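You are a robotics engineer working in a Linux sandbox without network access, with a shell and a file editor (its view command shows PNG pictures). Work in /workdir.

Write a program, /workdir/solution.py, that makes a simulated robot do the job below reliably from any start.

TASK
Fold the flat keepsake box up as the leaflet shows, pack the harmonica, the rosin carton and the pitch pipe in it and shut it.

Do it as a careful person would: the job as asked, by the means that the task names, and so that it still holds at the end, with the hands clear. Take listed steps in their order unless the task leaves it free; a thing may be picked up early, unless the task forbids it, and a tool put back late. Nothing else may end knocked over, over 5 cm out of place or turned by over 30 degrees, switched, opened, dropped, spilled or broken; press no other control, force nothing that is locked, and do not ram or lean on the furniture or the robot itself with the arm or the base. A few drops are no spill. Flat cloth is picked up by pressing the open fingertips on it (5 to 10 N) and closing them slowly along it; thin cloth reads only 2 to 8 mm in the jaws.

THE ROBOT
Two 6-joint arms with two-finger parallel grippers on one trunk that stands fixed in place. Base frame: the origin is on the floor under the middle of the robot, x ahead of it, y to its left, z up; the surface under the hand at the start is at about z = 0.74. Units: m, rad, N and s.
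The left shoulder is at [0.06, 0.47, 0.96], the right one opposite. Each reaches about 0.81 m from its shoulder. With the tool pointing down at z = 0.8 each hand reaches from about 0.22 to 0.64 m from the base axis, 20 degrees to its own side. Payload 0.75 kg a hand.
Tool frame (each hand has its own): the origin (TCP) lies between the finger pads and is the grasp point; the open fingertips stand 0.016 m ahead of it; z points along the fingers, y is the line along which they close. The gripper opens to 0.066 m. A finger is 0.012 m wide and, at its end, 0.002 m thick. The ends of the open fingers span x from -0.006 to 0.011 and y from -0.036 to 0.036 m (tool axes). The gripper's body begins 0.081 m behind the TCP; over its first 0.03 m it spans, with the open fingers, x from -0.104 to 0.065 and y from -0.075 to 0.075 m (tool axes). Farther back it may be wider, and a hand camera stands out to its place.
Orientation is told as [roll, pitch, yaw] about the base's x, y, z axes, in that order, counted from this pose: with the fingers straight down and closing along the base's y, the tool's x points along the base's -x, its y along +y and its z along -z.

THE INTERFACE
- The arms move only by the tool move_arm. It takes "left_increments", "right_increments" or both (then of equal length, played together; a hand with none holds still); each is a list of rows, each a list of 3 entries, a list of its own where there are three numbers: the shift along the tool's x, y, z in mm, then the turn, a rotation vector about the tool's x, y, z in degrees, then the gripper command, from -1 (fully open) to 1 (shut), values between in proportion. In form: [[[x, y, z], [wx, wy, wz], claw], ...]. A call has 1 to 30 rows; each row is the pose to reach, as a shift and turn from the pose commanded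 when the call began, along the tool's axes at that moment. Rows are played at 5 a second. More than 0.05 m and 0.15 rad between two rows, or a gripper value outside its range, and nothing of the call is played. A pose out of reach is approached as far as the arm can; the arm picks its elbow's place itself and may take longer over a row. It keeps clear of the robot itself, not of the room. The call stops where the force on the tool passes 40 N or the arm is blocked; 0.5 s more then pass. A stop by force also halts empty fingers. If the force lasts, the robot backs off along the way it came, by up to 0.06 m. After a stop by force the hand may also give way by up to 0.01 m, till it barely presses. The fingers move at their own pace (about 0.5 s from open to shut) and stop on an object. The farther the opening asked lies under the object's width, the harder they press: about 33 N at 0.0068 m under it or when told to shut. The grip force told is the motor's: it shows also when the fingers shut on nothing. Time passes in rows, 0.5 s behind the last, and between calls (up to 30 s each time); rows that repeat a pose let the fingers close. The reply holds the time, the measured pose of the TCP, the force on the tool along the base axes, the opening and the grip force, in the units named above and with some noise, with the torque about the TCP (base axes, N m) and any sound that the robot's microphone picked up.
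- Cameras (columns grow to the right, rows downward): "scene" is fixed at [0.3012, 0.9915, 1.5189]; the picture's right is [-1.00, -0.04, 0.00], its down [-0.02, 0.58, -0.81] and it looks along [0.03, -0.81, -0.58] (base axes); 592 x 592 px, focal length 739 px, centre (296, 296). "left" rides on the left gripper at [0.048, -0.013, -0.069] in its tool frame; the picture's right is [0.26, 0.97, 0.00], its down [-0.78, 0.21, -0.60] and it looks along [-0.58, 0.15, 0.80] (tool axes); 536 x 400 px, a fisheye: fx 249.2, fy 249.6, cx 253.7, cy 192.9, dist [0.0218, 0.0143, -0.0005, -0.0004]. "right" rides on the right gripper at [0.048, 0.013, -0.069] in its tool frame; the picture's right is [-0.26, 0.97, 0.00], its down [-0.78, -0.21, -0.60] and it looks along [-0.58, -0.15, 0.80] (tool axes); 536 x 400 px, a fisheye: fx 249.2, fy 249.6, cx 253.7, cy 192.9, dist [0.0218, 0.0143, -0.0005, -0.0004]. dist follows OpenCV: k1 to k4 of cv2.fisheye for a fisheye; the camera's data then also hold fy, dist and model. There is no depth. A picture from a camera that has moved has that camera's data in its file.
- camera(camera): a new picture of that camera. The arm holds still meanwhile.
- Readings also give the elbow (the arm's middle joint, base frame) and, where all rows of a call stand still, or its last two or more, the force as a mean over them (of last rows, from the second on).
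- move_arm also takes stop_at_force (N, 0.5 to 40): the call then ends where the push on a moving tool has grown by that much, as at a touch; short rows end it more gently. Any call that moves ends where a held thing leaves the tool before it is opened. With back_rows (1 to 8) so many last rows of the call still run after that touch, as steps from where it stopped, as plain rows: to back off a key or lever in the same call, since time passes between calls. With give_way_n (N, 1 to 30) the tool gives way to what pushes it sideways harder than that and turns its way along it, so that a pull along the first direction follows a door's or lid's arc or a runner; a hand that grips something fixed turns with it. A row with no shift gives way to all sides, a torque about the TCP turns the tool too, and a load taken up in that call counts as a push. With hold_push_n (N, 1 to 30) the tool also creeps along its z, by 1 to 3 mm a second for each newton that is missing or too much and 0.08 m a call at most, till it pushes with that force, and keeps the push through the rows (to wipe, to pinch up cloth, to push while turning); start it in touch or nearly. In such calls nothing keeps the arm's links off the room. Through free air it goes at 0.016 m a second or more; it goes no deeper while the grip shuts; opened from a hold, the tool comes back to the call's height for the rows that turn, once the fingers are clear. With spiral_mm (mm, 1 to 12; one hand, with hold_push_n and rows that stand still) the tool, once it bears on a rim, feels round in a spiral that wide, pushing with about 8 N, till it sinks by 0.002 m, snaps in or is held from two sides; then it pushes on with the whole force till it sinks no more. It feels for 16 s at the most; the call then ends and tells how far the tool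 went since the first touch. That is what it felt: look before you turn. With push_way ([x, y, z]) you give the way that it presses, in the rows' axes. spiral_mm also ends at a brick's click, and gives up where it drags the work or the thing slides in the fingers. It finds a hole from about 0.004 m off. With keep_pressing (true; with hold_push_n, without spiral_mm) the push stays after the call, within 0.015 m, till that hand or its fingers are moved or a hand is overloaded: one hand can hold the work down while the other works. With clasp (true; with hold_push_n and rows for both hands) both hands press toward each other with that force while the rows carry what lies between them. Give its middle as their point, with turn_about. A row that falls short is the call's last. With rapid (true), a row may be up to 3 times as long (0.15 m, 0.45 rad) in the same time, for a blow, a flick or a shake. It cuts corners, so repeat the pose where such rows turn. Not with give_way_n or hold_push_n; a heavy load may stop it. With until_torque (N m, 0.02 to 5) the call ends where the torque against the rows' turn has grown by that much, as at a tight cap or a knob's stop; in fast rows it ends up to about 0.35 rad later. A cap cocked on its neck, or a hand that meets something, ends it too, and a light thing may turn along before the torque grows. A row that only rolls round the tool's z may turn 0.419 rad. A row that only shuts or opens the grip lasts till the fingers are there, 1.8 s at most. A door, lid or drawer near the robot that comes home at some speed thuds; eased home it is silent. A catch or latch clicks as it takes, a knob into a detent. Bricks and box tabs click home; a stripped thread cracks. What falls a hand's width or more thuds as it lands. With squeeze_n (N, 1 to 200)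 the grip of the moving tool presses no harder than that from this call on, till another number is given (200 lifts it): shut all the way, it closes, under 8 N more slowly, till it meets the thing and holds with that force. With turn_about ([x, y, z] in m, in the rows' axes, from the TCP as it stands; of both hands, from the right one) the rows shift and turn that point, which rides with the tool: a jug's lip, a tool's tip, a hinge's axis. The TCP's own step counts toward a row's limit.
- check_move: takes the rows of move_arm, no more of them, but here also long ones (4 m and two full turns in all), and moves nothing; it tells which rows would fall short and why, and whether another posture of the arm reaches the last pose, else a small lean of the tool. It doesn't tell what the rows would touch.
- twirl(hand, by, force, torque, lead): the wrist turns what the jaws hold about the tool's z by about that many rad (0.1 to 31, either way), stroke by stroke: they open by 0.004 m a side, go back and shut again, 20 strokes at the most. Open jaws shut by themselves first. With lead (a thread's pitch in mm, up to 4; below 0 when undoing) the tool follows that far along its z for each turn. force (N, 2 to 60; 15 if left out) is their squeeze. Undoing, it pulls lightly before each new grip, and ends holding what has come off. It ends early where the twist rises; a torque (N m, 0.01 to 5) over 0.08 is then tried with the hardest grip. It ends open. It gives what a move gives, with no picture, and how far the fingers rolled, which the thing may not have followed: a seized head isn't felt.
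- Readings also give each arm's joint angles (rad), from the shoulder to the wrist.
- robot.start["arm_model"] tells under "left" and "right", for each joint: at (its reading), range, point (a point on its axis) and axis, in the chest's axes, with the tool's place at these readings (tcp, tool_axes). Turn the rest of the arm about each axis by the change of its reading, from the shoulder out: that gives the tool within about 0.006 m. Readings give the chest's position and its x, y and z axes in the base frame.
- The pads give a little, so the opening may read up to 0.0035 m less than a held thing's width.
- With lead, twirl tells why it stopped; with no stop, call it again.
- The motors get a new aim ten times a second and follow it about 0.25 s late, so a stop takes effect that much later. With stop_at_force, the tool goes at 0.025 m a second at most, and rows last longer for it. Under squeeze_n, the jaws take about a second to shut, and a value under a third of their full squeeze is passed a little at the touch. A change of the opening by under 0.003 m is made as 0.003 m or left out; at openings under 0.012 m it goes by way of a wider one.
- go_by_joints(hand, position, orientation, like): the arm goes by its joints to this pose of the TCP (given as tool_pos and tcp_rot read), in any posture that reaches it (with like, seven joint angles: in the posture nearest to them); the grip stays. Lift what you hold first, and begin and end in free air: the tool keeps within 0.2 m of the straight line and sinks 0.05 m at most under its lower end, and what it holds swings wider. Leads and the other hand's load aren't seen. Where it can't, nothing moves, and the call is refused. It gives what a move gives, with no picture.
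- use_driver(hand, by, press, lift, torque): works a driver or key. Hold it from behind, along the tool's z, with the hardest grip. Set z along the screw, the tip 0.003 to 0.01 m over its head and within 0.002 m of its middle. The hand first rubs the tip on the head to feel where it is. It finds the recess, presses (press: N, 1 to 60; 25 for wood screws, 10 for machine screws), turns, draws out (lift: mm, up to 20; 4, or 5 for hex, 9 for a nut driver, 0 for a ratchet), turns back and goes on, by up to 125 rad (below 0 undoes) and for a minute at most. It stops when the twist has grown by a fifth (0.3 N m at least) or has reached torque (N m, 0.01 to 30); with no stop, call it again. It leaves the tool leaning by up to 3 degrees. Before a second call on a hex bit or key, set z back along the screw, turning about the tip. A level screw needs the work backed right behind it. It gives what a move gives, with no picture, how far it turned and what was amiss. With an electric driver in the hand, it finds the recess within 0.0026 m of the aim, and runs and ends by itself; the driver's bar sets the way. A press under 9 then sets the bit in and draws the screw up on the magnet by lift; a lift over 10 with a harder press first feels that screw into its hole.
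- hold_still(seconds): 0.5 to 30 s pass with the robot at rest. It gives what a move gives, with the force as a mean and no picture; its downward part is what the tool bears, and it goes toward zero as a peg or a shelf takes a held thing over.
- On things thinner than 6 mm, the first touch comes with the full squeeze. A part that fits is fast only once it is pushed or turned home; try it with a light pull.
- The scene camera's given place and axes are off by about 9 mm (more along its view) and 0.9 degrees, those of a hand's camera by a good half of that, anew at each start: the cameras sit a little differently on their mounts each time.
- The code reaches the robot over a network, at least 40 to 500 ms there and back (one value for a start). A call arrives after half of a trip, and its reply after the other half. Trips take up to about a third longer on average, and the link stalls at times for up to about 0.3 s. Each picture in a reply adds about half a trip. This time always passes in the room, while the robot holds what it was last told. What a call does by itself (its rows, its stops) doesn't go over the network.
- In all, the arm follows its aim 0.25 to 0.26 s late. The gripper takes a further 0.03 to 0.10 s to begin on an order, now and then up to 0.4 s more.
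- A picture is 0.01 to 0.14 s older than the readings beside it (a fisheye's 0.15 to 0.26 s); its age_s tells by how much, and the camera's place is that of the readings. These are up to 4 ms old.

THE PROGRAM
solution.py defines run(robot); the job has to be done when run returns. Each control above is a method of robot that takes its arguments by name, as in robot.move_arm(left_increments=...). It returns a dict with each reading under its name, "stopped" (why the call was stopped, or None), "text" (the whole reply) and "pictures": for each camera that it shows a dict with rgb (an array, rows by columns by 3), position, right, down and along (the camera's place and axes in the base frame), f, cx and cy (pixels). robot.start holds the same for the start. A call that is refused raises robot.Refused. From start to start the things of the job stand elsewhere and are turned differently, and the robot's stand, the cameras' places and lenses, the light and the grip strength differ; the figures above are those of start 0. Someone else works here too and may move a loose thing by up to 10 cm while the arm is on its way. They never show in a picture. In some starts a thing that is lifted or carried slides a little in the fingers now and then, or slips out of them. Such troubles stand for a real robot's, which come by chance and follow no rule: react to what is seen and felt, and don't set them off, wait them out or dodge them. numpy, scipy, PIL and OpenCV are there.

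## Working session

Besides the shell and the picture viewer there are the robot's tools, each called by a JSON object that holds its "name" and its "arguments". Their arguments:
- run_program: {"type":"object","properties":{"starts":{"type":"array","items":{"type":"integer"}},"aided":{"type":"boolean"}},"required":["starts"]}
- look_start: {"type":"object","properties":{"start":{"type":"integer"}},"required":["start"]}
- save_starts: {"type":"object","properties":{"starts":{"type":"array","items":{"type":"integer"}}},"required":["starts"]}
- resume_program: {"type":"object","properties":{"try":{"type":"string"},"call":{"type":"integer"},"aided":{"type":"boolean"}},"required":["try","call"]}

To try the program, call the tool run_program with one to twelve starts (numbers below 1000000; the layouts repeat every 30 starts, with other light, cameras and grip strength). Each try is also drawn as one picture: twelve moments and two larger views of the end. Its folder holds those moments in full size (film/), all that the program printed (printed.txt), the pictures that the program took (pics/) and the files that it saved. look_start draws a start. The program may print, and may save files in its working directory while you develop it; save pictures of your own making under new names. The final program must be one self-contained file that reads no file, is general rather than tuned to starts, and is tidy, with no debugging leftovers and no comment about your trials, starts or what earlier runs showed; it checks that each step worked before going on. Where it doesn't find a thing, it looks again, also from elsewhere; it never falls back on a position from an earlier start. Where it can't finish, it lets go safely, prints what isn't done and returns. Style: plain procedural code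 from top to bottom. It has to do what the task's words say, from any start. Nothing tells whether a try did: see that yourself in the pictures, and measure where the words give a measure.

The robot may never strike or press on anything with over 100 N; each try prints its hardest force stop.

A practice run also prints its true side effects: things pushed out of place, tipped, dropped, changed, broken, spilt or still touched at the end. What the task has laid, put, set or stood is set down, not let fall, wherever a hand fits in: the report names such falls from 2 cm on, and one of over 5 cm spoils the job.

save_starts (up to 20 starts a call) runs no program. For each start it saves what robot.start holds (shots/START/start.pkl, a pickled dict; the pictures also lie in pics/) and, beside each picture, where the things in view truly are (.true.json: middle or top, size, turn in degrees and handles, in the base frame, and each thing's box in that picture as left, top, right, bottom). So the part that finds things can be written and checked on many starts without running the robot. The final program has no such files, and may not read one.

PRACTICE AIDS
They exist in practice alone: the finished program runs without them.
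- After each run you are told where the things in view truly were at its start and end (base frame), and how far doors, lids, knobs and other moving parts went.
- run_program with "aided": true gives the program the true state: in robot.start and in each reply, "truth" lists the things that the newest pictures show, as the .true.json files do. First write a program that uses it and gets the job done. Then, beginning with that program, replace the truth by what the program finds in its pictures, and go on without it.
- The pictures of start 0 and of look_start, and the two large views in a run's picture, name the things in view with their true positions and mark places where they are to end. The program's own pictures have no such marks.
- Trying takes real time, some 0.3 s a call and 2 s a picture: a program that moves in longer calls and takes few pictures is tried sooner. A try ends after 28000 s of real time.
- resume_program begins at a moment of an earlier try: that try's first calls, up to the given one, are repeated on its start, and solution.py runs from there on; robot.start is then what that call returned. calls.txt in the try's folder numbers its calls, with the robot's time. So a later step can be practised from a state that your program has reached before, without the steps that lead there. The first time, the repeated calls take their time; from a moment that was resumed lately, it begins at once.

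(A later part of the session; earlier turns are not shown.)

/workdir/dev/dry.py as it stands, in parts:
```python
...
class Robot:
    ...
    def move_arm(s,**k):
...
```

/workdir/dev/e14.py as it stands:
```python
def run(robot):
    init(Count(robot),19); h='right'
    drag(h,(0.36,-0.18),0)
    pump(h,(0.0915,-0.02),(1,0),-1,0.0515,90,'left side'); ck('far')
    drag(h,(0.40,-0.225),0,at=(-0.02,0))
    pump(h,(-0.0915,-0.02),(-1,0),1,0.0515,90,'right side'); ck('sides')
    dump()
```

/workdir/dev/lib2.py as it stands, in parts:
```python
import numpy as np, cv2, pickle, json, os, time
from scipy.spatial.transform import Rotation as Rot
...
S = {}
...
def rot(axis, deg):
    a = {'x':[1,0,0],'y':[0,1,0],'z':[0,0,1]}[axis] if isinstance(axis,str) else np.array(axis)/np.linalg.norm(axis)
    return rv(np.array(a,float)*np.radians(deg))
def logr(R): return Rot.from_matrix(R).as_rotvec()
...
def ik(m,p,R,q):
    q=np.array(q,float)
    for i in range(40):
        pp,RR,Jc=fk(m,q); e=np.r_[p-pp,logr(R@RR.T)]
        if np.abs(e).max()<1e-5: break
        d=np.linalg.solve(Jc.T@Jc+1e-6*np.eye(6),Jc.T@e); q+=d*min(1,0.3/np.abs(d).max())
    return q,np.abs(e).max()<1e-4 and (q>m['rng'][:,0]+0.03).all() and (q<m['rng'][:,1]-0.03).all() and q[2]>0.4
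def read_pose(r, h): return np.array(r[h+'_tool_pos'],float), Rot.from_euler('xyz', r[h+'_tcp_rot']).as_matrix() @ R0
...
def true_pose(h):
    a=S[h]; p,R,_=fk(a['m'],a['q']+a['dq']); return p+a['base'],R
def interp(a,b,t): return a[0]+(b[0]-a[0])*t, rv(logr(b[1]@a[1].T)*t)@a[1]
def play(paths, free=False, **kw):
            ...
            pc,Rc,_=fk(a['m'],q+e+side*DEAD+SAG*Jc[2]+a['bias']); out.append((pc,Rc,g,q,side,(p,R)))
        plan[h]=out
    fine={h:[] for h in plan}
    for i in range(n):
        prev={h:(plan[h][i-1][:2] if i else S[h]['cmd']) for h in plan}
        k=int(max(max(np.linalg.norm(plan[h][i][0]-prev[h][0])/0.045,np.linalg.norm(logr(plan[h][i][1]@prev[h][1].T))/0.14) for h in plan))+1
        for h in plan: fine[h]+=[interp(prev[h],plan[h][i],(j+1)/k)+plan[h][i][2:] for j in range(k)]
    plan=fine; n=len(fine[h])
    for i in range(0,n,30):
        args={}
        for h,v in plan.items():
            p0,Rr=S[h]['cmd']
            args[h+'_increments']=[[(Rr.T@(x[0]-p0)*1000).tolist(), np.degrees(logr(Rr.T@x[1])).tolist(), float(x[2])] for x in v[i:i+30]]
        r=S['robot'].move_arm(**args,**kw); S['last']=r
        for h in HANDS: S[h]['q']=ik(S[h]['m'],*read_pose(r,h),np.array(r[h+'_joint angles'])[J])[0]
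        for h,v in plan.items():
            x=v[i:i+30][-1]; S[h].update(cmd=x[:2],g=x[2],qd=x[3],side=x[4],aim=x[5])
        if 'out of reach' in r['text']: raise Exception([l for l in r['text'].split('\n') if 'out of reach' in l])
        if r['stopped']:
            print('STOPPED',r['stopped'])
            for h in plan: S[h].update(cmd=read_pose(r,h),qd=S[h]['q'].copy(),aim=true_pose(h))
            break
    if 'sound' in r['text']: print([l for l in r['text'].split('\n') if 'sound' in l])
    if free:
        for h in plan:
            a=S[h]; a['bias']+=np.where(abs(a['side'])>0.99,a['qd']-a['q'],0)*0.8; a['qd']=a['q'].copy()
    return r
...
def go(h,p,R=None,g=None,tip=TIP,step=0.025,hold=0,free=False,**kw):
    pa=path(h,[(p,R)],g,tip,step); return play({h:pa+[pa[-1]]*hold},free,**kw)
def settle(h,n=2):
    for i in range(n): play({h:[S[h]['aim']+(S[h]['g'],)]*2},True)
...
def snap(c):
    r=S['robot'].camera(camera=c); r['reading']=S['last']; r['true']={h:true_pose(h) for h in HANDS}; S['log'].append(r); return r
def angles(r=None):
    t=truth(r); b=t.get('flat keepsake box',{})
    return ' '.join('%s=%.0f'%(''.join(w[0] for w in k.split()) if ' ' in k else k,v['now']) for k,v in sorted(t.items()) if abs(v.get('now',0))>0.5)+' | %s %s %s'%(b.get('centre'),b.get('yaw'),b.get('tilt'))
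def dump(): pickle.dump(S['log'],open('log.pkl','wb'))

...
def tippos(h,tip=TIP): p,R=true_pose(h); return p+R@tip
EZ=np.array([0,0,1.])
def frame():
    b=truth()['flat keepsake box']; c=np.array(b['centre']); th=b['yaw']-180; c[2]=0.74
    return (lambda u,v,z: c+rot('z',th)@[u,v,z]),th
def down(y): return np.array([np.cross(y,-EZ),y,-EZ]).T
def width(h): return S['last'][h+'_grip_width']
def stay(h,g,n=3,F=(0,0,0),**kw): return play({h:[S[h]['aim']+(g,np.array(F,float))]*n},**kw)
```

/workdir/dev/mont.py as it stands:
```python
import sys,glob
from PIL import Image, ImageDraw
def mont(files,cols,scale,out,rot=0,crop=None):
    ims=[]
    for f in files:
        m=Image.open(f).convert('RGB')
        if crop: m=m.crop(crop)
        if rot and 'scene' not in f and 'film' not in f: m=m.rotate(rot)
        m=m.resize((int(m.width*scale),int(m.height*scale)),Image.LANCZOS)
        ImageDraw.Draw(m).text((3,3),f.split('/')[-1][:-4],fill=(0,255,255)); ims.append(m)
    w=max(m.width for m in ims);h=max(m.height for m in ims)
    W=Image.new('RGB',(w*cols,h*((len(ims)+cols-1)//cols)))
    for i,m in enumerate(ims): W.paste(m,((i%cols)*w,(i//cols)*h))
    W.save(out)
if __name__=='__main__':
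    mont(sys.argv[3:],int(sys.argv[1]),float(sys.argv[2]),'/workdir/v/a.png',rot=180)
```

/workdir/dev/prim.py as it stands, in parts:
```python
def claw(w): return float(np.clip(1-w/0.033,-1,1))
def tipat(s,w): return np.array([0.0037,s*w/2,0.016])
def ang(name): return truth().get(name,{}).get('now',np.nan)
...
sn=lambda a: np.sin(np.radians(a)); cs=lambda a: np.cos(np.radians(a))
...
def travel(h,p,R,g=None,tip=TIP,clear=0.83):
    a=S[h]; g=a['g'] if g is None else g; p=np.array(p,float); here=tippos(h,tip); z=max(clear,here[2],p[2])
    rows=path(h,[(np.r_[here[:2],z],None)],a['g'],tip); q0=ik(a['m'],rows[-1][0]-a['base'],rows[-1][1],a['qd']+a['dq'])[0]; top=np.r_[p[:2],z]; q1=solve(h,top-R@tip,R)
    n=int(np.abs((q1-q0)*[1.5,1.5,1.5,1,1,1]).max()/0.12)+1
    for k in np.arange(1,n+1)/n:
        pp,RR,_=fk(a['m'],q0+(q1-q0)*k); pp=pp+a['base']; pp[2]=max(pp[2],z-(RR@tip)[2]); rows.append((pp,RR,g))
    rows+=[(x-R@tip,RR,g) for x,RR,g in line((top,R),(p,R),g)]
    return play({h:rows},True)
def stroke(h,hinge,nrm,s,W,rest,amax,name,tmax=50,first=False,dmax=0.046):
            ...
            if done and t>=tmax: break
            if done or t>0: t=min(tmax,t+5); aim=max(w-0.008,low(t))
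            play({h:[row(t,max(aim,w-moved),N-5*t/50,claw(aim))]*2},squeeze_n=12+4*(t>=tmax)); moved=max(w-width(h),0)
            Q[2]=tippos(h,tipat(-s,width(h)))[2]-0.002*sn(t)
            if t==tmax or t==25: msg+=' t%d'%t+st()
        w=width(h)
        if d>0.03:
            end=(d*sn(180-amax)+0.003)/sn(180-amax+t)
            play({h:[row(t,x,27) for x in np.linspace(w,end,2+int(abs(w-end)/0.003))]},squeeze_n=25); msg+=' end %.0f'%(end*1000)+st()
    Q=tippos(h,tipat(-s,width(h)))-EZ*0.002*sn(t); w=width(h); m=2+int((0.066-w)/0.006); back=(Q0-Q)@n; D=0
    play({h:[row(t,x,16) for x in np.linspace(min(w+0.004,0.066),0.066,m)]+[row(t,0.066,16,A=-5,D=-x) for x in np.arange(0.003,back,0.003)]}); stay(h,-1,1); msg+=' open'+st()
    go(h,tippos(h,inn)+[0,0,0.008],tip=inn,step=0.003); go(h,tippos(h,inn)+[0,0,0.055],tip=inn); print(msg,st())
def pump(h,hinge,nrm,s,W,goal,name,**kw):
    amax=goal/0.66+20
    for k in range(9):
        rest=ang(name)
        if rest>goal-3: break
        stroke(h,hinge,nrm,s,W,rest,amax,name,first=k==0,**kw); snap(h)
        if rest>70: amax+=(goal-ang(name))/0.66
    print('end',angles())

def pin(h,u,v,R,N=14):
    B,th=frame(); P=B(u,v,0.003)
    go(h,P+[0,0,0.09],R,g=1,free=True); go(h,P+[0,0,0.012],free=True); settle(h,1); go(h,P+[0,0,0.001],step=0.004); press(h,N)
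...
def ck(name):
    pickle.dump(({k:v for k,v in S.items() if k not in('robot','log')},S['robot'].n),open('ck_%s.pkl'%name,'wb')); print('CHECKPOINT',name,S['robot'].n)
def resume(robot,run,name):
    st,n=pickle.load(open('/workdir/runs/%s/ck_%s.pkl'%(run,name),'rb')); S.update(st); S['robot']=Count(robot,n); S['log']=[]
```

{"name": "run_program", "arguments": {"starts": [19], "aided": true}}

```text
start 19: the program crashed; ended at 353 s after 242 calls; force stops 1, the hardest at 49 N; side effects: flat box is still touched; picture: runs/034_start19/film.png
truly, at the start (base frame, m): flat keepsake box middle [0.386, -0.026, 0.741], turned 179.0 degrees; harmonica middle [0.341, 0.387, 0.749], turned -59.0 degrees; flat keepsake box inside top [0.386, -0.027, 0.743], turned 179.0 degrees; rosin carton middle [0.276, 0.246, 0.749], turned -162.0 degrees; pitch pipe middle [0.443, 0.278, 0.748], turned 76.0 degrees; flat keepsake box right side middle [0.269, -0.023, 0.741], turned to 0.0 degrees (shut 90.0, open 0.0); flat keepsake box right front ear middle [0.272, 0.1, 0.741], turned to -0.0 degrees (shut 90.0, open 0.0); flat keepsake box front wall middle [0.389, 0.097, 0.741], turned to -0.0 degrees (shut 90.0, open 0.0); flat keepsake box wall top middle [0.39, 0.125, 0.741], turned to -0.0 degrees (shut 90.0, open 0.0); flat keepsake box inner wall middle [0.39, 0.154, 0.741], turned to 0.0 degrees (shut 90.0, open 0.0); flat keepsake box right back ear middle [0.266, -0.144, 0.741], turned to 0.0 degrees (shut 90.0, open 0.0); flat keepsake box back wall middle [0.383, -0.148, 0.741], turned to -0.0 degrees (shut 90.0, open 0.0); flat keepsake box left side middle [0.503, -0.029, 0.741], turned to 0.0 degrees (shut 90.0, open 0.0); flat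 keepsake box left front ear middle [0.506, 0.094, 0.741], turned to -0.0 degrees (shut 90.0, open 0.0); flat keepsake box left back ear middle [0.5, -0.15, 0.741], turned to 0.0 degrees (shut 90.0, open 0.0); flat keepsake box right lid wing middle [0.272, -0.265, 0.741], turned to 0.0 degrees (shut 90.0, open 0.0)
truly, at the end (base frame, m): flat keepsake box middle [0.312, -0.18, 0.741], turned 180.0 degrees; harmonica middle [0.341, 0.387, 0.749], turned -59.0 degrees; flat keepsake box inside top [0.312, -0.182, 0.743], turned 180.0 degrees; rosin carton middle [0.276, 0.246, 0.749], turned -162.0 degrees; pitch pipe middle [0.443, 0.278, 0.748], turned 76.0 degrees; flat keepsake box left side middle [0.411, -0.18, 0.766], turned to 74.0 degrees (shut 90.0, open 0.0); flat keepsake box back wall middle [0.312, -0.302, 0.742], turned to 2.0 degrees (shut 90.0, open 0.0); flat keepsake box right side middle [0.198, -0.18, 0.754], turned to 28.8 degrees (shut 90.0, open 0.0); flat keepsake box left back ear middle [0.412, -0.302, 0.766], turned to -3.5 degrees (shut 90.0, open 0.0); flat keepsake box front wall middle [0.312, -0.058, 0.742], turned to 0.7 degrees (shut 90.0, open 0.0); flat keepsake box left front ear middle [0.413, -0.058, 0.765], turned to -3.9 degrees (shut 90.0, open 0.0); flat keepsake box wall top middle [0.312, -0.029, 0.742], turned to 0.1 degrees (shut 90.0, open 0.0); flat keepsake box right front ear middle [0.198, -0.057, 0.754], turned to 0.7 degrees (shut 90.0, open 0.0); flat keepsake box inner wall middle [0.312, 0.0, 0.743], turned to 0.1 degrees (shut 90.0, open 0.0); flat keepsake box lid middle [0.312, -0.419, 0.744], turned to -1.7 degrees (shut 90.0, open 0.0); flat keepsake box left lid wing middle [0.419, -0.423, 0.744],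 turned to 1.3 degrees (shut 90.0, open 0.0)
truly, parts that move: flat keepsake box right side turns from 90 (shut) to 0 (open) degrees: 0 at the start, 0 to 54.2 on the way, 28.8 at the end; flat keepsake box right front ear turns from 90 (shut) to 0 (open) degrees: -0 at the start, -0 to 13.4 on the way, 0.7 at the end; flat keepsake box front wall turns from 90 (shut) to 0 (open) degrees: -0 at the start, -0 to 2.6 on the way, 0.7 at the end; flat keepsake box wall top turns from 90 (shut) to 0 (open) degrees: -0 at the start, -0 to 0.5 on the way, 0.1 at the end; flat keepsake box inner wall turns from 90 (shut) to 0 (open) degrees: 0 at the start, 0 to 0.4 on the way, 0.1 at the end; flat keepsake box right back ear turns from 90 (shut) to 0 (open) degrees: 0 at the start, -0.1 to 0.4 on the way, 0.4 at the end; flat keepsake box back wall turns from 90 (shut) to 0 (open) degrees: -0 at the start, -3 to 16 on the way, 2 at the end; flat keepsake box left side turns from 90 (shut) to 0 (open) degrees: 0 at the start, 0 to 144.1 on the way, 74 at the end
8]  [a23 in-1 c-5 w66 f0 z-7]
left side rest 23 d 11 [a23 in-11 c0 w66 f0 z8] t25 [a50 in-4 c-8 w47 f12 z23] t50 [a75 in1 c-10 w39 f14 z24] t50 [a75 in-0 c-11 w39 f17 z26] open [a39 in-2 c-8 w66 f0 z-7]  [a38 in-5 c-5 w66 f0 z-7]
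left side rest 38 d 18 [a38 in-19 c0 w66 f0 z9] t25 [a104 in-19 c0 w23 f0 z21] t50 [a135 in-19 c0 w12 f2 z19] open [a72 in-18 c0 w66 f0 z-7]  [a72 in-21 c2 w66 f0 z-6]
left side rest 72 d 41 [a72 in-41 c0 w66 f0 z8] t25 [a106 in-40 c-1 w41 f0 z19] t50 [a136 in-37 c-2 w26 f0 z16] end 20 [a141 in-35 c-2 w19 f8 z18] open [a79 in-38 c-2 w66 f0 z-7]  [a78 in-38 c-6 w66 f0 z-7]
left side rest 78 d 46 [a75 in-39 c-8 w66 f0 z10] t25 [a100 in-40 c-7 w46 f0 z21] t50 [a133 in-39 c-8 w29 f0 z19] end 10 [a144 in-32 c-8 w12 f10 z25] open [a82 in-38 c-5 w66 f0 z-6]  [a82 in-38 c-9 w66 f0 z-9]
STOPPED stopped in row 2 (right hand): the force on the tool passed its limit at 49 N (the readings are from after the stop); the commanded pose is now the measured one
left side rest 82 d 46 [a80 in-50 c11 w66 f0 z24] end 18 [a79 in-51 c-0 w66 f26 z25] open [a79 in-51 c10 w66 f0 z4]  [a79 in-51 c13 w66 f0 z-8]
left side rest 79 d 46 [a34 in-25 c-18 w66 f0 z20] t25 [a56 in-24 c-21 w49 f0 z20] t50 [a56 in-20 c-26 w31 f0 z14] end -32 [a57 in-20 c-25 w0 f5 z39] open [a57 in-19 c-17 w66 f0 z-3]  [a57 in-27 c-4 w66 f0 z-7]
left side rest 57 d 30 [a57 in-31 c0 w66 f0 z6] t25 [a103 in-29 c-1 w34 f0 z20] t50 [a137 in-29 c-1 w19 f1 z16] open [a75 in-29 c3 w66 f0 z-4]  [a75 in-29 c6 w66 f0 z-8]
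end bw=2 lbe=-4 lfe=-4 llw=1 ls=75 rs=29 | [0.34, -0.2, 0.81] -171.0 1
CHECKPOINT far 237
Traceback (most recent call last):
  File "solution.py", line 245, in run
    drag(h,(0.40,-0.225),0,at=(-0.02,0))
    ~~~~^^^^^^^^^^^^^^^^^^^^^^^^^^^^^^^^
  File "solution.py", line 137, in drag
    play({h:[(P+d*k-R(th+(th1-th)*k)@TIP,R(th+(th1-th)*k),-1,F) for k in np.linspace(0,1,n+1)]}); show(h,'drag'); print(angles())
    ~~~~^^^^^^^^^^^^^^^^^^^^^^^^^^^^^^^^^^^^^^^^^^^^^^^^^^^^^^^^^^^^^^^^^^^^^^^^^^^^^^^^^^^^^^^^
  File "solution.py", line 55, in play
    if not ok: raise Exception('unreachable %s %s %s'%(h,p*1000,qn))
               ^^^^^^^^^^^^^^^^^^^^^^^^^^^^^^^^^^^^^^^^^^^^^^^^^^^^^
Exception: unreachable right [ 352.8 -218.8  759. ] [ 0.7  0.5  1.9 -0.1  0.7 -3. ]
```

```bash
cd /workdir; head -c 900 runs/034_start19/printed.txt; ls runs/034_start19/pics | head -30
```

```text
drag r err [-5.3 -3.8 -1. ] [-0.8  0.5  0.9] F [5.8, 10.1, 7.8] w 0.066
 | [0.354, -0.176, 0.741] 180.0 0
 | [0.354, -0.177, 0.742] 180.0 0
left side rest 0 d 9 [a0 in-9 c0 w66 f0 z24] [a0 in-7 c-4 w57 f10 z19] [a18 in-5 c-12 w54 f9 z21] [a4 in-4 c-15 w44 f0 z25] open [a4 in-3 c-6 w66 f0 z-7]  [a4 in-5 c-6 w66 f0 z-8]
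left side rest 4 d 8 [a4 in-9 c0 w66 f0 z21] [a4 in-7 c-4 w57 f10 z20] [a21 in-5 c-13 w54 f9 z20] [a40 in-4 c-15 w51 f9 z20] [a54 in1 c-17 w47 f9 z15] open [a23 in-0 c-8 w66 f0 z-8]  [a23 in-1 c-5 w66 f0 z-7]
left side rest 23 d 11 [a23 in-11 c0 w66 f0 z8] t25 [a50 in-4 c-8 w47 f12 z23] t50 [a75 in1 c-10 w39 f14 z24] t50 [a75 in-0 c-11 w39 f17 z26] open [a39 in-2 c-8 w66 f0 z-7]  [a38 in-5 c-5 w66 f0 z-7]
left side rest 38 d 18 [a38 in-19 c0 w66 f0 z9] t25 [a104 in-19 c0 w23 f0 z21] t50 [a135 in-19 c0 w12 f2 z19] open [a72 in-18 c0 w66 f0 z-7]  [a72 in-21 c2 w66 f0 z-6]
lef000_left.json
000_left.png
000_right.json
000_right.png
000_scene.json
000_scene.png
011_right.json
011_right.png
035_right.json
035_right.png
061_right.json
061_right.png
089_right.json
089_right.png
119_right.json
119_right.png
145_right.json
145_right.png
170_right.json
170_right.png
225_right.json
225_right.png
249_right.json
249_right.png
275_right.json
275_right.png
```

```bash
cd /workdir; python3 dev/mont.py 3 0.8 runs/034_start19/pics/{119,145,170}_right.png; ls runs/034_start19/film
```

```text
00_0s.png
01_25s.png
02_43s.png
03_65s.png
04_89s.png
05_107s.png
06_135s.png
07_160s.png
08_202s.png
09_253s.png
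10_301s.png
11_353s.png
```

View /workdir/v/a.png

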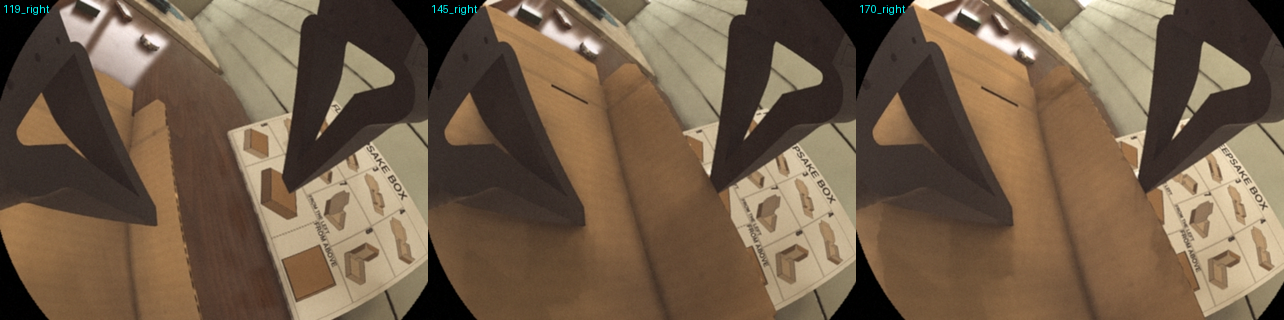

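```bash
cd /workdir; python3 - <<'E'
s=open('dev/prim.py').read()
i=s.index("            play({h:[row(t,x,27) for x in"); j=s.index("def pump(")
s=s[:i]+'''            play({h:[row(t,x,27,A=7) for x in np.linspace(w,end,2+int(abs(w-end)/0.003))]},squeeze_n=30); msg+=' end %.0f'%(end*1000)+st()
            for i in range(4):
                o=tippos(h,tipat(s,width(h)))-P; o=np.array([o@n,o[2]-(Q[2]-P[2])]); a=np.degrees(np.arctan2(o[1],o[0])+np.arcsin(0.003/np.hypot(*o))); msg+=' a~%.0f r%.0f'%(a,np.hypot(*o)*1000)
                if a>amax-2: break
                D+=0.002; end-=min(0.004,np.radians(amax-a)*np.hypot(*o)); play({h:[row(t,end,27+2*i,A=7,D=D)]*3}); msg+=st()
    Q=tippos(h,tipat(-s,width(h)))-EZ*0.002*sn(t); w=width(h); back=(Q0-Q)@n; D=0
    k=np.linspace(0,1,12)[1:]
    play({h:[row(t+(min(t,12)-t)*x,min(0.066,w+0.004+(0.066-w)*x),20) for x in k]}); t=min(t,12); msg+=' open'+st()
    if back>0.004: play({h:[row(t,0.066,16,A=-5,D=-x) for x in np.arange(0.003,back,0.003)]}); msg+=' back'+st()
    go(h,tippos(h,inn)+[0,0,0.008],tip=inn,step=0.003); go(h,tippos(h,inn)+[0,0,0.07],tip=inn); print(msg,st(),angles())
'''+s[j:]
s=s.replace("if rest>goal-3: break","if rest>goal-4: break").replace("        if rest>70: amax+=(goal-ang(name))/0.66\n","")
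open('dev/prim.py','w').write(s)
E
sed -i 's/0.0515,90,/0.0515,87,/' dev/e14.py
cat dev/lib2.py dev/prim.py dev/e14.py > solution.py; python3 dev/dry.py 19 0.40 -0.2 0
```

```text
dry ok 466 moves
```

{"name": "run_program", "arguments": {"starts": [19], "aided": true}}

```text
start 19: the program crashed; ended at 201 s after 134 calls; force stops 1, the hardest at 40 N; side effects: none; picture: runs/035_start19/film.png
truly, at the start (base frame, m): flat keepsake box middle [0.386, -0.026, 0.741], turned 179.0 degrees; harmonica middle [0.341, 0.387, 0.749], turned -59.0 degrees; flat keepsake box inside top [0.386, -0.027, 0.743], turned 179.0 degrees; rosin carton middle [0.276, 0.246, 0.749], turned -162.0 degrees; pitch pipe middle [0.443, 0.278, 0.748], turned 76.0 degrees; flat keepsake box right side middle [0.269, -0.023, 0.741], turned to 0.0 degrees (shut 90.0, open 0.0); flat keepsake box right front ear middle [0.272, 0.1, 0.741], turned to -0.0 degrees (shut 90.0, open 0.0); flat keepsake box front wall middle [0.389, 0.097, 0.741], turned to -0.0 degrees (shut 90.0, open 0.0); flat keepsake box wall top middle [0.39, 0.125, 0.741], turned to -0.0 degrees (shut 90.0, open 0.0); flat keepsake box inner wall middle [0.39, 0.154, 0.741], turned to 0.0 degrees (shut 90.0, open 0.0); flat keepsake box right back ear middle [0.266, -0.144, 0.741], turned to 0.0 degrees (shut 90.0, open 0.0); flat keepsake box back wall middle [0.383, -0.148, 0.741], turned to -0.0 degrees (shut 90.0, open 0.0); flat keepsake box left side middle [0.503, -0.029, 0.741], turned to 0.0 degrees (shut 90.0, open 0.0); flat keepsake box left front ear middle [0.506, 0.094, 0.741], turned to -0.0 degrees (shut 90.0, open 0.0); flat keepsake box left back ear middle [0.5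, -0.15, 0.741], turned to 0.0 degrees (shut 90.0, open 0.0); flat keepsake box right lid wing middle [0.272, -0.265, 0.741], turned to 0.0 degrees (shut 90.0, open 0.0)
truly, at the end (base frame, m): flat keepsake box middle [0.377, -0.216, 0.742], turned 166.0 degrees; harmonica middle [0.341, 0.387, 0.749], turned -59.0 degrees; rosin carton middle [0.276, 0.246, 0.749], turned -162.0 degrees; pitch pipe middle [0.443, 0.278, 0.748], turned 76.0 degrees; flat keepsake box right side middle [0.263, -0.187, 0.742], turned to 0.1 degrees (shut 90.0, open 0.0); flat keepsake box right back ear middle [0.233, -0.305, 0.742], turned to 0.1 degrees (shut 90.0, open 0.0); flat keepsake box right front ear middle [0.294, -0.068, 0.742], turned to 0.0 degrees (shut 90.0, open 0.0); flat keepsake box back wall middle [0.347, -0.334, 0.742], turned to -0.0 degrees (shut 90.0, open 0.0); flat keepsake box front wall middle [0.407, -0.097, 0.742], turned to 0.0 degrees (shut 90.0, open 0.0); flat keepsake box wall top middle [0.414, -0.069, 0.742], turned to -0.0 degrees (shut 90.0, open 0.0); flat keepsake box left side middle [0.468, -0.239, 0.767], turned to 84.2 degrees (shut 90.0, open 0.0); flat keepsake box inner wall middle [0.421, -0.042, 0.742], turned to -0.0 degrees (shut 90.0, open 0.0); flat keepsake box left back ear middle [0.443, -0.358, 0.766], turned to -10.7 degrees (shut 90.0, open 0.0); flat keepsake box lid middle [0.318, -0.448, 0.741], turned to 0.0 degrees (shut 90.0, open 0.0); flat keepsake box left front ear middle [0.503, -0.122, 0.766], turned to -10.7 degrees (shut 90.0, open 0.0); flat keepsake box left lid wing middle [0.421, -0.477, 0.742], turned to 0.0 degrees (shut 90.0, open 0.0)
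truly, parts that move: flat keepsake box right side turns from 90 (shut) to 0 (open) degrees: 0 at the start, 0 to 0.1 on the way, 0.1 at the end; flat keepsake box right front ear turns from 90 (shut) to 0 (open) degrees: -0 at the start, -0 to 0.1 on the way, 0 at the end; flat keepsake box front wall turns from 90 (shut) to 0 (open) degrees: -0 at the start, -0 to 0.2 on the way, 0 at the end; flat keepsake box wall top turns from 90 (shut) to 0 (open) degrees: -0 at the start, -0 to -0 on the way, -0 at the end; flat keepsake box inner wall turns from 90 (shut) to 0 (open) degrees: 0 at the start, 0 to 0 on the way, -0 at the end; flat keepsake box right back ear turns from 90 (shut) to 0 (open) degrees: 0 at the start, 0 to 0.1 on the way, 0.1 at the end; flat keepsake box back wall turns from 90 (shut) to 0 (open) degrees: -0 at the start, -0 to 0.1 on the way, -0 at the end; flat keepsake box left side turns from 90 (shut) to 0 (open) degrees: 0 at the start, 0 to 147.5 on the way, 84.2 at the end
e tool passed its limit at 40 N (the readings are from after the stop); the commanded pose is now the measured one
left side rest 37 d 17 [a37 in-17 c0 w66 f0 z9] t25 [a102 in-16 c0 w22 f0 z21] t50 [a135 in-16 c0 w10 f2 z19] open [a92 in-9 c-7 w35 f2 z4]  [a72 in-12 c-15 w66 f0 z-7] lbe=-1 lfe=-1 ls=72 | [0.313, -0.171, 0.742] 175.0 0
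left side rest 72 d 41 [a72 in-40 c0 w66 f0 z6] t25 [a101 in-40 c0 w45 f0 z23] t50 [a136 in-38 c-1 w26 f0 z18] end 23 [a140 in-37 c-3 w23 f0 z20] a~149 r31 [a142 in-37 c-5 w21 f0 z20] a~153 r33 open [a81 in-37 c-8 w66 f0 z14]  [a81 in-36 c-8 w66 f0 z-8] lbe=-4 lfe=-4 ls=81 | [0.305, -0.173, 0.742] 174.0 0
STOPPED stopped in row 3 (right hand): the held thing left the tool; the commanded pose is now the measured one
left side rest 81 d 46 [a81 in-46 c0 w66 f0 z6] t25 [a104 in-46 c0 w49 f0 z25] t50 [a138 in-45 c0 w29 f0 z21] end 25 [a141 in-43 c-1 w26 f2 z3] a~147 r36 [a148 in-44 c-1 w22 f4 z18] a~153 r36 open [a85 in-44 c-6 w66 f0 z8]  [a85 in-40 c-5 w66 f0 z-8] lbe=-11 lfe=-11 ls=85 | [0.3, -0.174, 0.742] 175.0 0
end lbe=-11 lfe=-11 ls=85 | [0.3, -0.174, 0.742] 175.0 0
CHECKPOINT far 119
drag r err [ 5.8 -2.4 -1. ] [-0.6 -1.   1.3] F [-8.9, -4.4, 9.4] w 0.066
lbe=-11 lfe=-11 ls=84 | [0.376, -0.215, 0.741] 166.0 0
lbe=-11 lfe=-11 ls=84 | [0.377, -0.216, 0.742] 166.0 0
Traceback (most recent call last):
  File "solution.py", line 251, in run
    pump(h,(-0.0915,-0.02),(-1,0),1,0.0515,87,'right side'); ck('sides')
    ~~~~^^^^^^^^^^^^^^^^^^^^^^^^^^^^^^^^^^^^^^^^^^^^^^^^^^^
  File "solution.py", line 212, in pump
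    stroke(h,hinge,nrm,s,W,rest,amax,name,first=k==0,**kw); snap(h)
    ~~~~~~^^^^^^^^^^^^^^^^^^^^^^^^^^^^^^^^^^^^^^^^^^^^^^^^
  File "solution.py", line 166, in stroke
    play({h:[(E-RR(x)@out,RR(x),-1,-EZ*N) for x in (-5,-4,-3)]})
    ~~~~^^^^^^^^^^^^^^^^^^^^^^^^^^^^^^^^^^^^^^^^^^^^^^^^^^^^^^^^
  File "solution.py", line 78, in play
    if 'out of reach' in r['text']: raise Exception([l for l in r['text'].split('\n') if 'out of reach' in l])
                                    ^^^^^^^^^^^^^^^^^^^^^^^^^^^^^^^^^^^^^^^^^^^^^^^^^^^^^^^^^^^^^^^^^^^^^^^^^^
Exception: ["right hand out of reach, approached as far as the arm can: row 1 (row 1: the arm would meet the robot's body; short by 0.009 m and 0.035 rad)"]
```

```bash
cd /workdir; python3 - <<'E'
s=open('dev/lib2.py').read()
old=s[s.index("    for i in range(0,n,30):"):s.index("    if 'sound' in r['text']")]
new='''    i=0
    while i<n:
        args={}
        for h,v in plan.items():
            p0,Rr=S[h]['cmd']; x=v[i]; k=int(max(np.linalg.norm(x[0]-p0)/0.047,np.linalg.norm(logr(x[1]@Rr.T))/0.145))
            assert k==0 or len(plan)==1
            if k: v[i:i]=[interp((p0,Rr),x,(j+1)/(k+1))+x[2:] for j in range(k)]; n+=k
            args[h+'_increments']=[[(Rr.T@(x[0]-p0)*1000).tolist(), np.degrees(logr(Rr.T@x[1])).tolist(), float(x[2])] for x in v[i:i+30]]
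        r=S['robot'].move_arm(**args,**kw); S['last']=r
        for h in HANDS: S[h]['q']=ik(S[h]['m'],*read_pose(r,h),np.array(r[h+'_joint angles'])[J])[0]
        for h,v in plan.items():
            x=v[i:i+30][-1]; S[h].update(cmd=x[:2],g=x[2],qd=x[3],side=x[4],aim=x[5])
        if 'out of reach' in r['text']: raise Exception([l for l in r['text'].split('\\n') if 'out of reach' in l])
        if r['stopped']:
            print('STOPPED',r['stopped'][:90],r[h+'_ft_force'])
            for h in plan: S[h].update(cmd=read_pose(r,h),qd=S[h]['q'].copy(),aim=true_pose(h))
            if 'held thing' in r['stopped'] and not S.get('carry'):
                i=min(n-1,i+int(re.search(r'row (\\d+)',r['stopped']).group(1))-1); continue
            break
        i+=30
'''
s=s.replace(old,new).replace("import numpy as np, cv2,","import re, numpy as np, cv2,")
open('dev/lib2.py','w').write(s)
s=open('dev/prim.py').read()
s=s.replace("def pin(",'''def shift(h,c1,th1,su=1,v=0.0):
    B,th=frame(); a=ang('left side' if su>0 else 'right side'); u=su*(0.093+0.03*cs(a)); z=0.032
    R=lambda t: down(rot('z',t)@[-1,0,0]); P=B(u,v,z)
    travel(h,P+[0,0,0.05],R(th),claw(0.045)); go(h,P,step=0.012,free=True); settle(h,1); stay(h,1,5,squeeze_n=12)
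    P1=np.r_[c1,0.74]+rot('z',th1)@[u,v,z]; go(h,P1,R(th1),step=0.012,free=True); settle(h,1); stay(h,claw(0.03),3); go(h,P1+[0,0,0.05]); print('shifted',angles(snap(h)))
def pin(''')
open('dev/prim.py','w').write(s)
E
cat > dev/e14.py <<'E'
def run(robot):
    resume(robot,'035_start19','far'); h='right'
    shift(h,(0.405,-0.24),0)
    pump(h,(-0.0915,-0.02),(-1,0),1,0.0515,86,'right side'); ck('sides')
    dump()
E
cat dev/lib2.py dev/prim.py dev/e14.py > solution.py; sed -n 115,125p runs/035_start19/calls.txt | cut -c1-100
```

```text
115 167.8 s move_arm
116 170.7 s move_arm
117 172.0 s move_arm
118 173.4 s move_arm
119 173.6 s camera
120 177.7 s move_arm
121 178.8 s move_arm
122 179.9 s move_arm
123 181.4 s move_arm
124 182.9 s move_arm
125 185.8 s move_arm
```

{"name": "resume_program", "arguments": {"try": "035_start19", "call": 119, "aided": true}}

```text
start 19: the program ran to its end; ended at 416 s after 166 calls; force stops 1, the hardest at 40 N; side effects: none; picture: runs/036_start19/film.png
truly, at the start (base frame, m): flat keepsake box middle [0.386, -0.026, 0.741], turned 179.0 degrees; harmonica middle [0.341, 0.387, 0.749], turned -59.0 degrees; flat keepsake box inside top [0.386, -0.027, 0.743], turned 179.0 degrees; rosin carton middle [0.276, 0.246, 0.749], turned -162.0 degrees; pitch pipe middle [0.443, 0.278, 0.748], turned 76.0 degrees; flat keepsake box right side middle [0.269, -0.023, 0.741], turned to 0.0 degrees (shut 90.0, open 0.0); flat keepsake box right front ear middle [0.272, 0.1, 0.741], turned to -0.0 degrees (shut 90.0, open 0.0); flat keepsake box front wall middle [0.389, 0.097, 0.741], turned to -0.0 degrees (shut 90.0, open 0.0); flat keepsake box wall top middle [0.39, 0.125, 0.741], turned to -0.0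 degrees (shut 90.0, open 0.0); flat keepsake box inner wall middle [0.39, 0.154, 0.741], turned to 0.0 degrees (shut 90.0, open 0.0); flat keepsake box right back ear middle [0.266, -0.144, 0.741], turned to 0.0 degrees (shut 90.0, open 0.0); flat keepsake box back wall middle [0.383, -0.148, 0.741], turned to -0.0 degrees (shut 90.0, open 0.0); flat keepsake box left side middle [0.503, -0.029, 0.741], turned to 0.0 degrees (shut 90.0, open 0.0); flat keepsake box left front ear middle [0.506, 0.094, 0.741], turned to -0.0 degrees (shut 90.0, open 0.0); flat keepsake box left back ear middle [0.5, -0.15, 0.741], turned to 0.0 degrees (shut 90.0, open 0.0); flat keepsake box right lid wing middle [0.272, -0.265, 0.741], turned to 0.0 degrees (shut 90.0, open 0.0)
truly, at the end (base frame, m): flat keepsake box middle [0.493, -0.213, 0.742], turned -173.0 degrees; harmonica middle [0.341, 0.387, 0.749], turned -59.0 degrees; flat keepsake box inside top [0.494, -0.215, 0.743], turned -173.0 degrees; rosin carton middle [0.276, 0.246, 0.749], turned -162.0 degrees; pitch pipe middle [0.443, 0.278, 0.748], turned 76.0 degrees; flat keepsake box right side middle [0.377, -0.228, 0.742], turned to 0.0 degrees (shut 90.0, open 0.0); flat keepsake box right back ear middle [0.392, -0.349, 0.742], turned to 0.1 degrees (shut 90.0, open 0.0); flat keepsake box right front ear middle [0.362, -0.106, 0.742], turned to 0.1 degrees (shut 90.0, open 0.0); flat keepsake box back wall middle [0.508, -0.335, 0.741], turned to -0.0 degrees (shut 90.0, open 0.0); flat keepsake box front wall middle [0.478, -0.092, 0.742], turned to 0.1 degrees (shut 90.0, open 0.0); flat keepsake box left side middle [0.587, -0.202, 0.767], turned to 83.9 degrees (shut 90.0, open 0.0); flat keepsake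 box wall top middle [0.475, -0.063, 0.742], turned to -0.0 degrees (shut 90.0, open 0.0); flat keepsake box right lid wing middle [0.417, -0.468, 0.742], turned to 0.0 degrees (shut 90.0, open 0.0); flat keepsake box left back ear middle [0.607, -0.322, 0.766], turned to -10.7 degrees (shut 90.0, open 0.0); flat keepsake box inner wall middle [0.471, -0.035, 0.742], turned to -0.0 degrees (shut 90.0, open 0.0); flat keepsake box lid middle [0.523, -0.451, 0.741], turned to 0.0 degrees (shut 90.0, open 0.0)
truly, parts that move: flat keepsake box right side turns from 90 (shut) to 0 (open) degrees: 0 at the start, 0 to 0.9 on the way, 0 at the end; flat keepsake box right front ear turns from 90 (shut) to 0 (open) degrees: -0 at the start, -0 to 0.1 on the way, 0.1 at the end; flat keepsake box front wall turns from 90 (shut) to 0 (open) degrees: -0 at the start, -0 to 0.2 on the way, 0.1 at the end; flat keepsake box wall top turns from 90 (shut) to 0 (open) degrees: -0 at the start, -0 to -0 on the way, -0 at the end; flat keepsake box inner wall turns from 90 (shut) to 0 (open) degrees: 0 at the start, 0 to 0 on the way, -0 at the end; flat keepsake box right back ear turns from 90 (shut) to 0 (open) degrees: 0 at the start, 0 to 0.1 on the way, 0.1 at the end; flat keepsake box back wall turns from 90 (shut) to 0 (open) degrees: -0 at the start, -0 to 0.1 on the way, -0 at the end; flat keepsake box left side turns from 90 (shut) to 0 (open) degrees: 0 at the start, 0 to 147.5 on the way, 83.9 at the end
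shifted lbe=-11 lfe=-11 ls=85 | [0.409, -0.234, 0.742] 180.0 0
right side rest 0 d 9 [a0 in-7 c0 w65 f0 z22] [a0 in-4 c-5 w55 f10 z19] [a1 in-1 c-10 w44 f0 z16] open [a1 in-2 c-11 w65 f0 z16]  [a1 in-4 c-11 w66 f0 z-7] lbe=-11 lfe=-11 ls=84 rs=1 | [0.42, -0.231, 0.742] -179.0 0
right side rest 1 d 8 [a1 in-6 c0 w65 f0 z19] [a0 in-1 c-8 w52 f13 z15] [a0 in2 c-13 w41 f0 z11] open [a0 in2 c-15 w65 f0 z16]  [a0 in-1 c-15 w66 f0 z-6] lbe=-11 ls=84 | [0.435, -0.229, 0.741] -178.0 0
right side rest 0 d 9 [a0 in-6 c0 w65 f0 z21] [a0 in-3 c-5 w54 f10 z21] [a0 in-1 c-10 w43 f0 z16] open [a0 in-1 c-11 w65 f0 z15]  [a0 in0 c-11 w66 f0 z-7] lbe=-11 lfe=-11 ls=84 | [0.446, -0.226, 0.742] -177.0 0
right side rest 0 d 9 [a0 in-9 c0 w66 f0 z19] [a-0 in-8 c-2 w58 f9 z20] [a0 in-6 c-7 w48 f0 z16] open [a0 in-6 c-8 w64 f0 z18] back [a0 in-5 c-6 w65 f1 z12]  [a0 in-8 c-5 w65 f0 z-8] lbe=-11 lfe=-11 ls=84 | [0.451, -0.225, 0.742] -176.0 0
right side rest 0 d 8 [a0 in-7 c0 w64 f0 z22] [a0 in-4 c-5 w55 f10 z18] [a1 in-3 c-9 w44 f0 z16] open [a1 in-2 c-11 w66 f0 z15]  [a1 in-3 c-10 w66 f0 z-8] lbe=-11 ls=84 rs=1 | [0.461, -0.222, 0.742] -176.0 0
right side rest 1 d 8 [a1 in-8 c0 w65 f0 z20] [a0 in-5 c-5 w56 f10 z17] [a0 in-1 c-13 w46 f0 z13] open [a0 in-2 c-14 w64 f0 z17] back [a0 in-2 c-12 w65 f2 z12]  [a0 in-8 c-10 w65 f0 z-7] lbe=-11 lfe=-11 ls=84 | [0.471, -0.22, 0.742] -175.0 0
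right side rest 0 d 9 [a0 in-7 c-0 w64 f0 z21] [a-0 in-3 c-7 w54 f10 z18] [a0 in0 c-13 w43 f0 z16] open [a0 in-1 c-13 w64 f0 z14] back [a0 in0 c-10 w65 f1 z12]  [a0 in-0 c-9 w64 f0 z-7] lbe=-11 ls=84 | [0.479, -0.218, 0.742] -174.0 0
right side rest 0 d 9 [a0 in-8 c0 w64 f0 z22] [a0 in-6 c-5 w56 f10 z19] [a0 in-2 c-12 w46 f0 z13] open [a0 in-2 c-13 w65 f0 z17] back [a0 in-2 c-10 w66 f0 z12]  [a0 in-4 c-9 w66 f0 z-7] lbe=-11 ls=84 | [0.487, -0.216, 0.742] -173.0 0
right side rest 0 d 8 [a0 in-8 c0 w65 f0 z24] [a-0 in-8 c-1 w58 f10 z24] [a0 in-5 c-8 w47 f0 z20] open [a0 in-5 c-9 w64 f0 z22] back [a0 in-4 c-8 w65 f1 z16]  [a0 in-6 c-6 w65 f0 z-7] lbe=-11 ls=84 | [0.493, -0.213, 0.742] -173.0 0
end lbe=-11 ls=84 | [0.493, -0.213, 0.742] -173.0 0
CHECKPOINT sides 285
```

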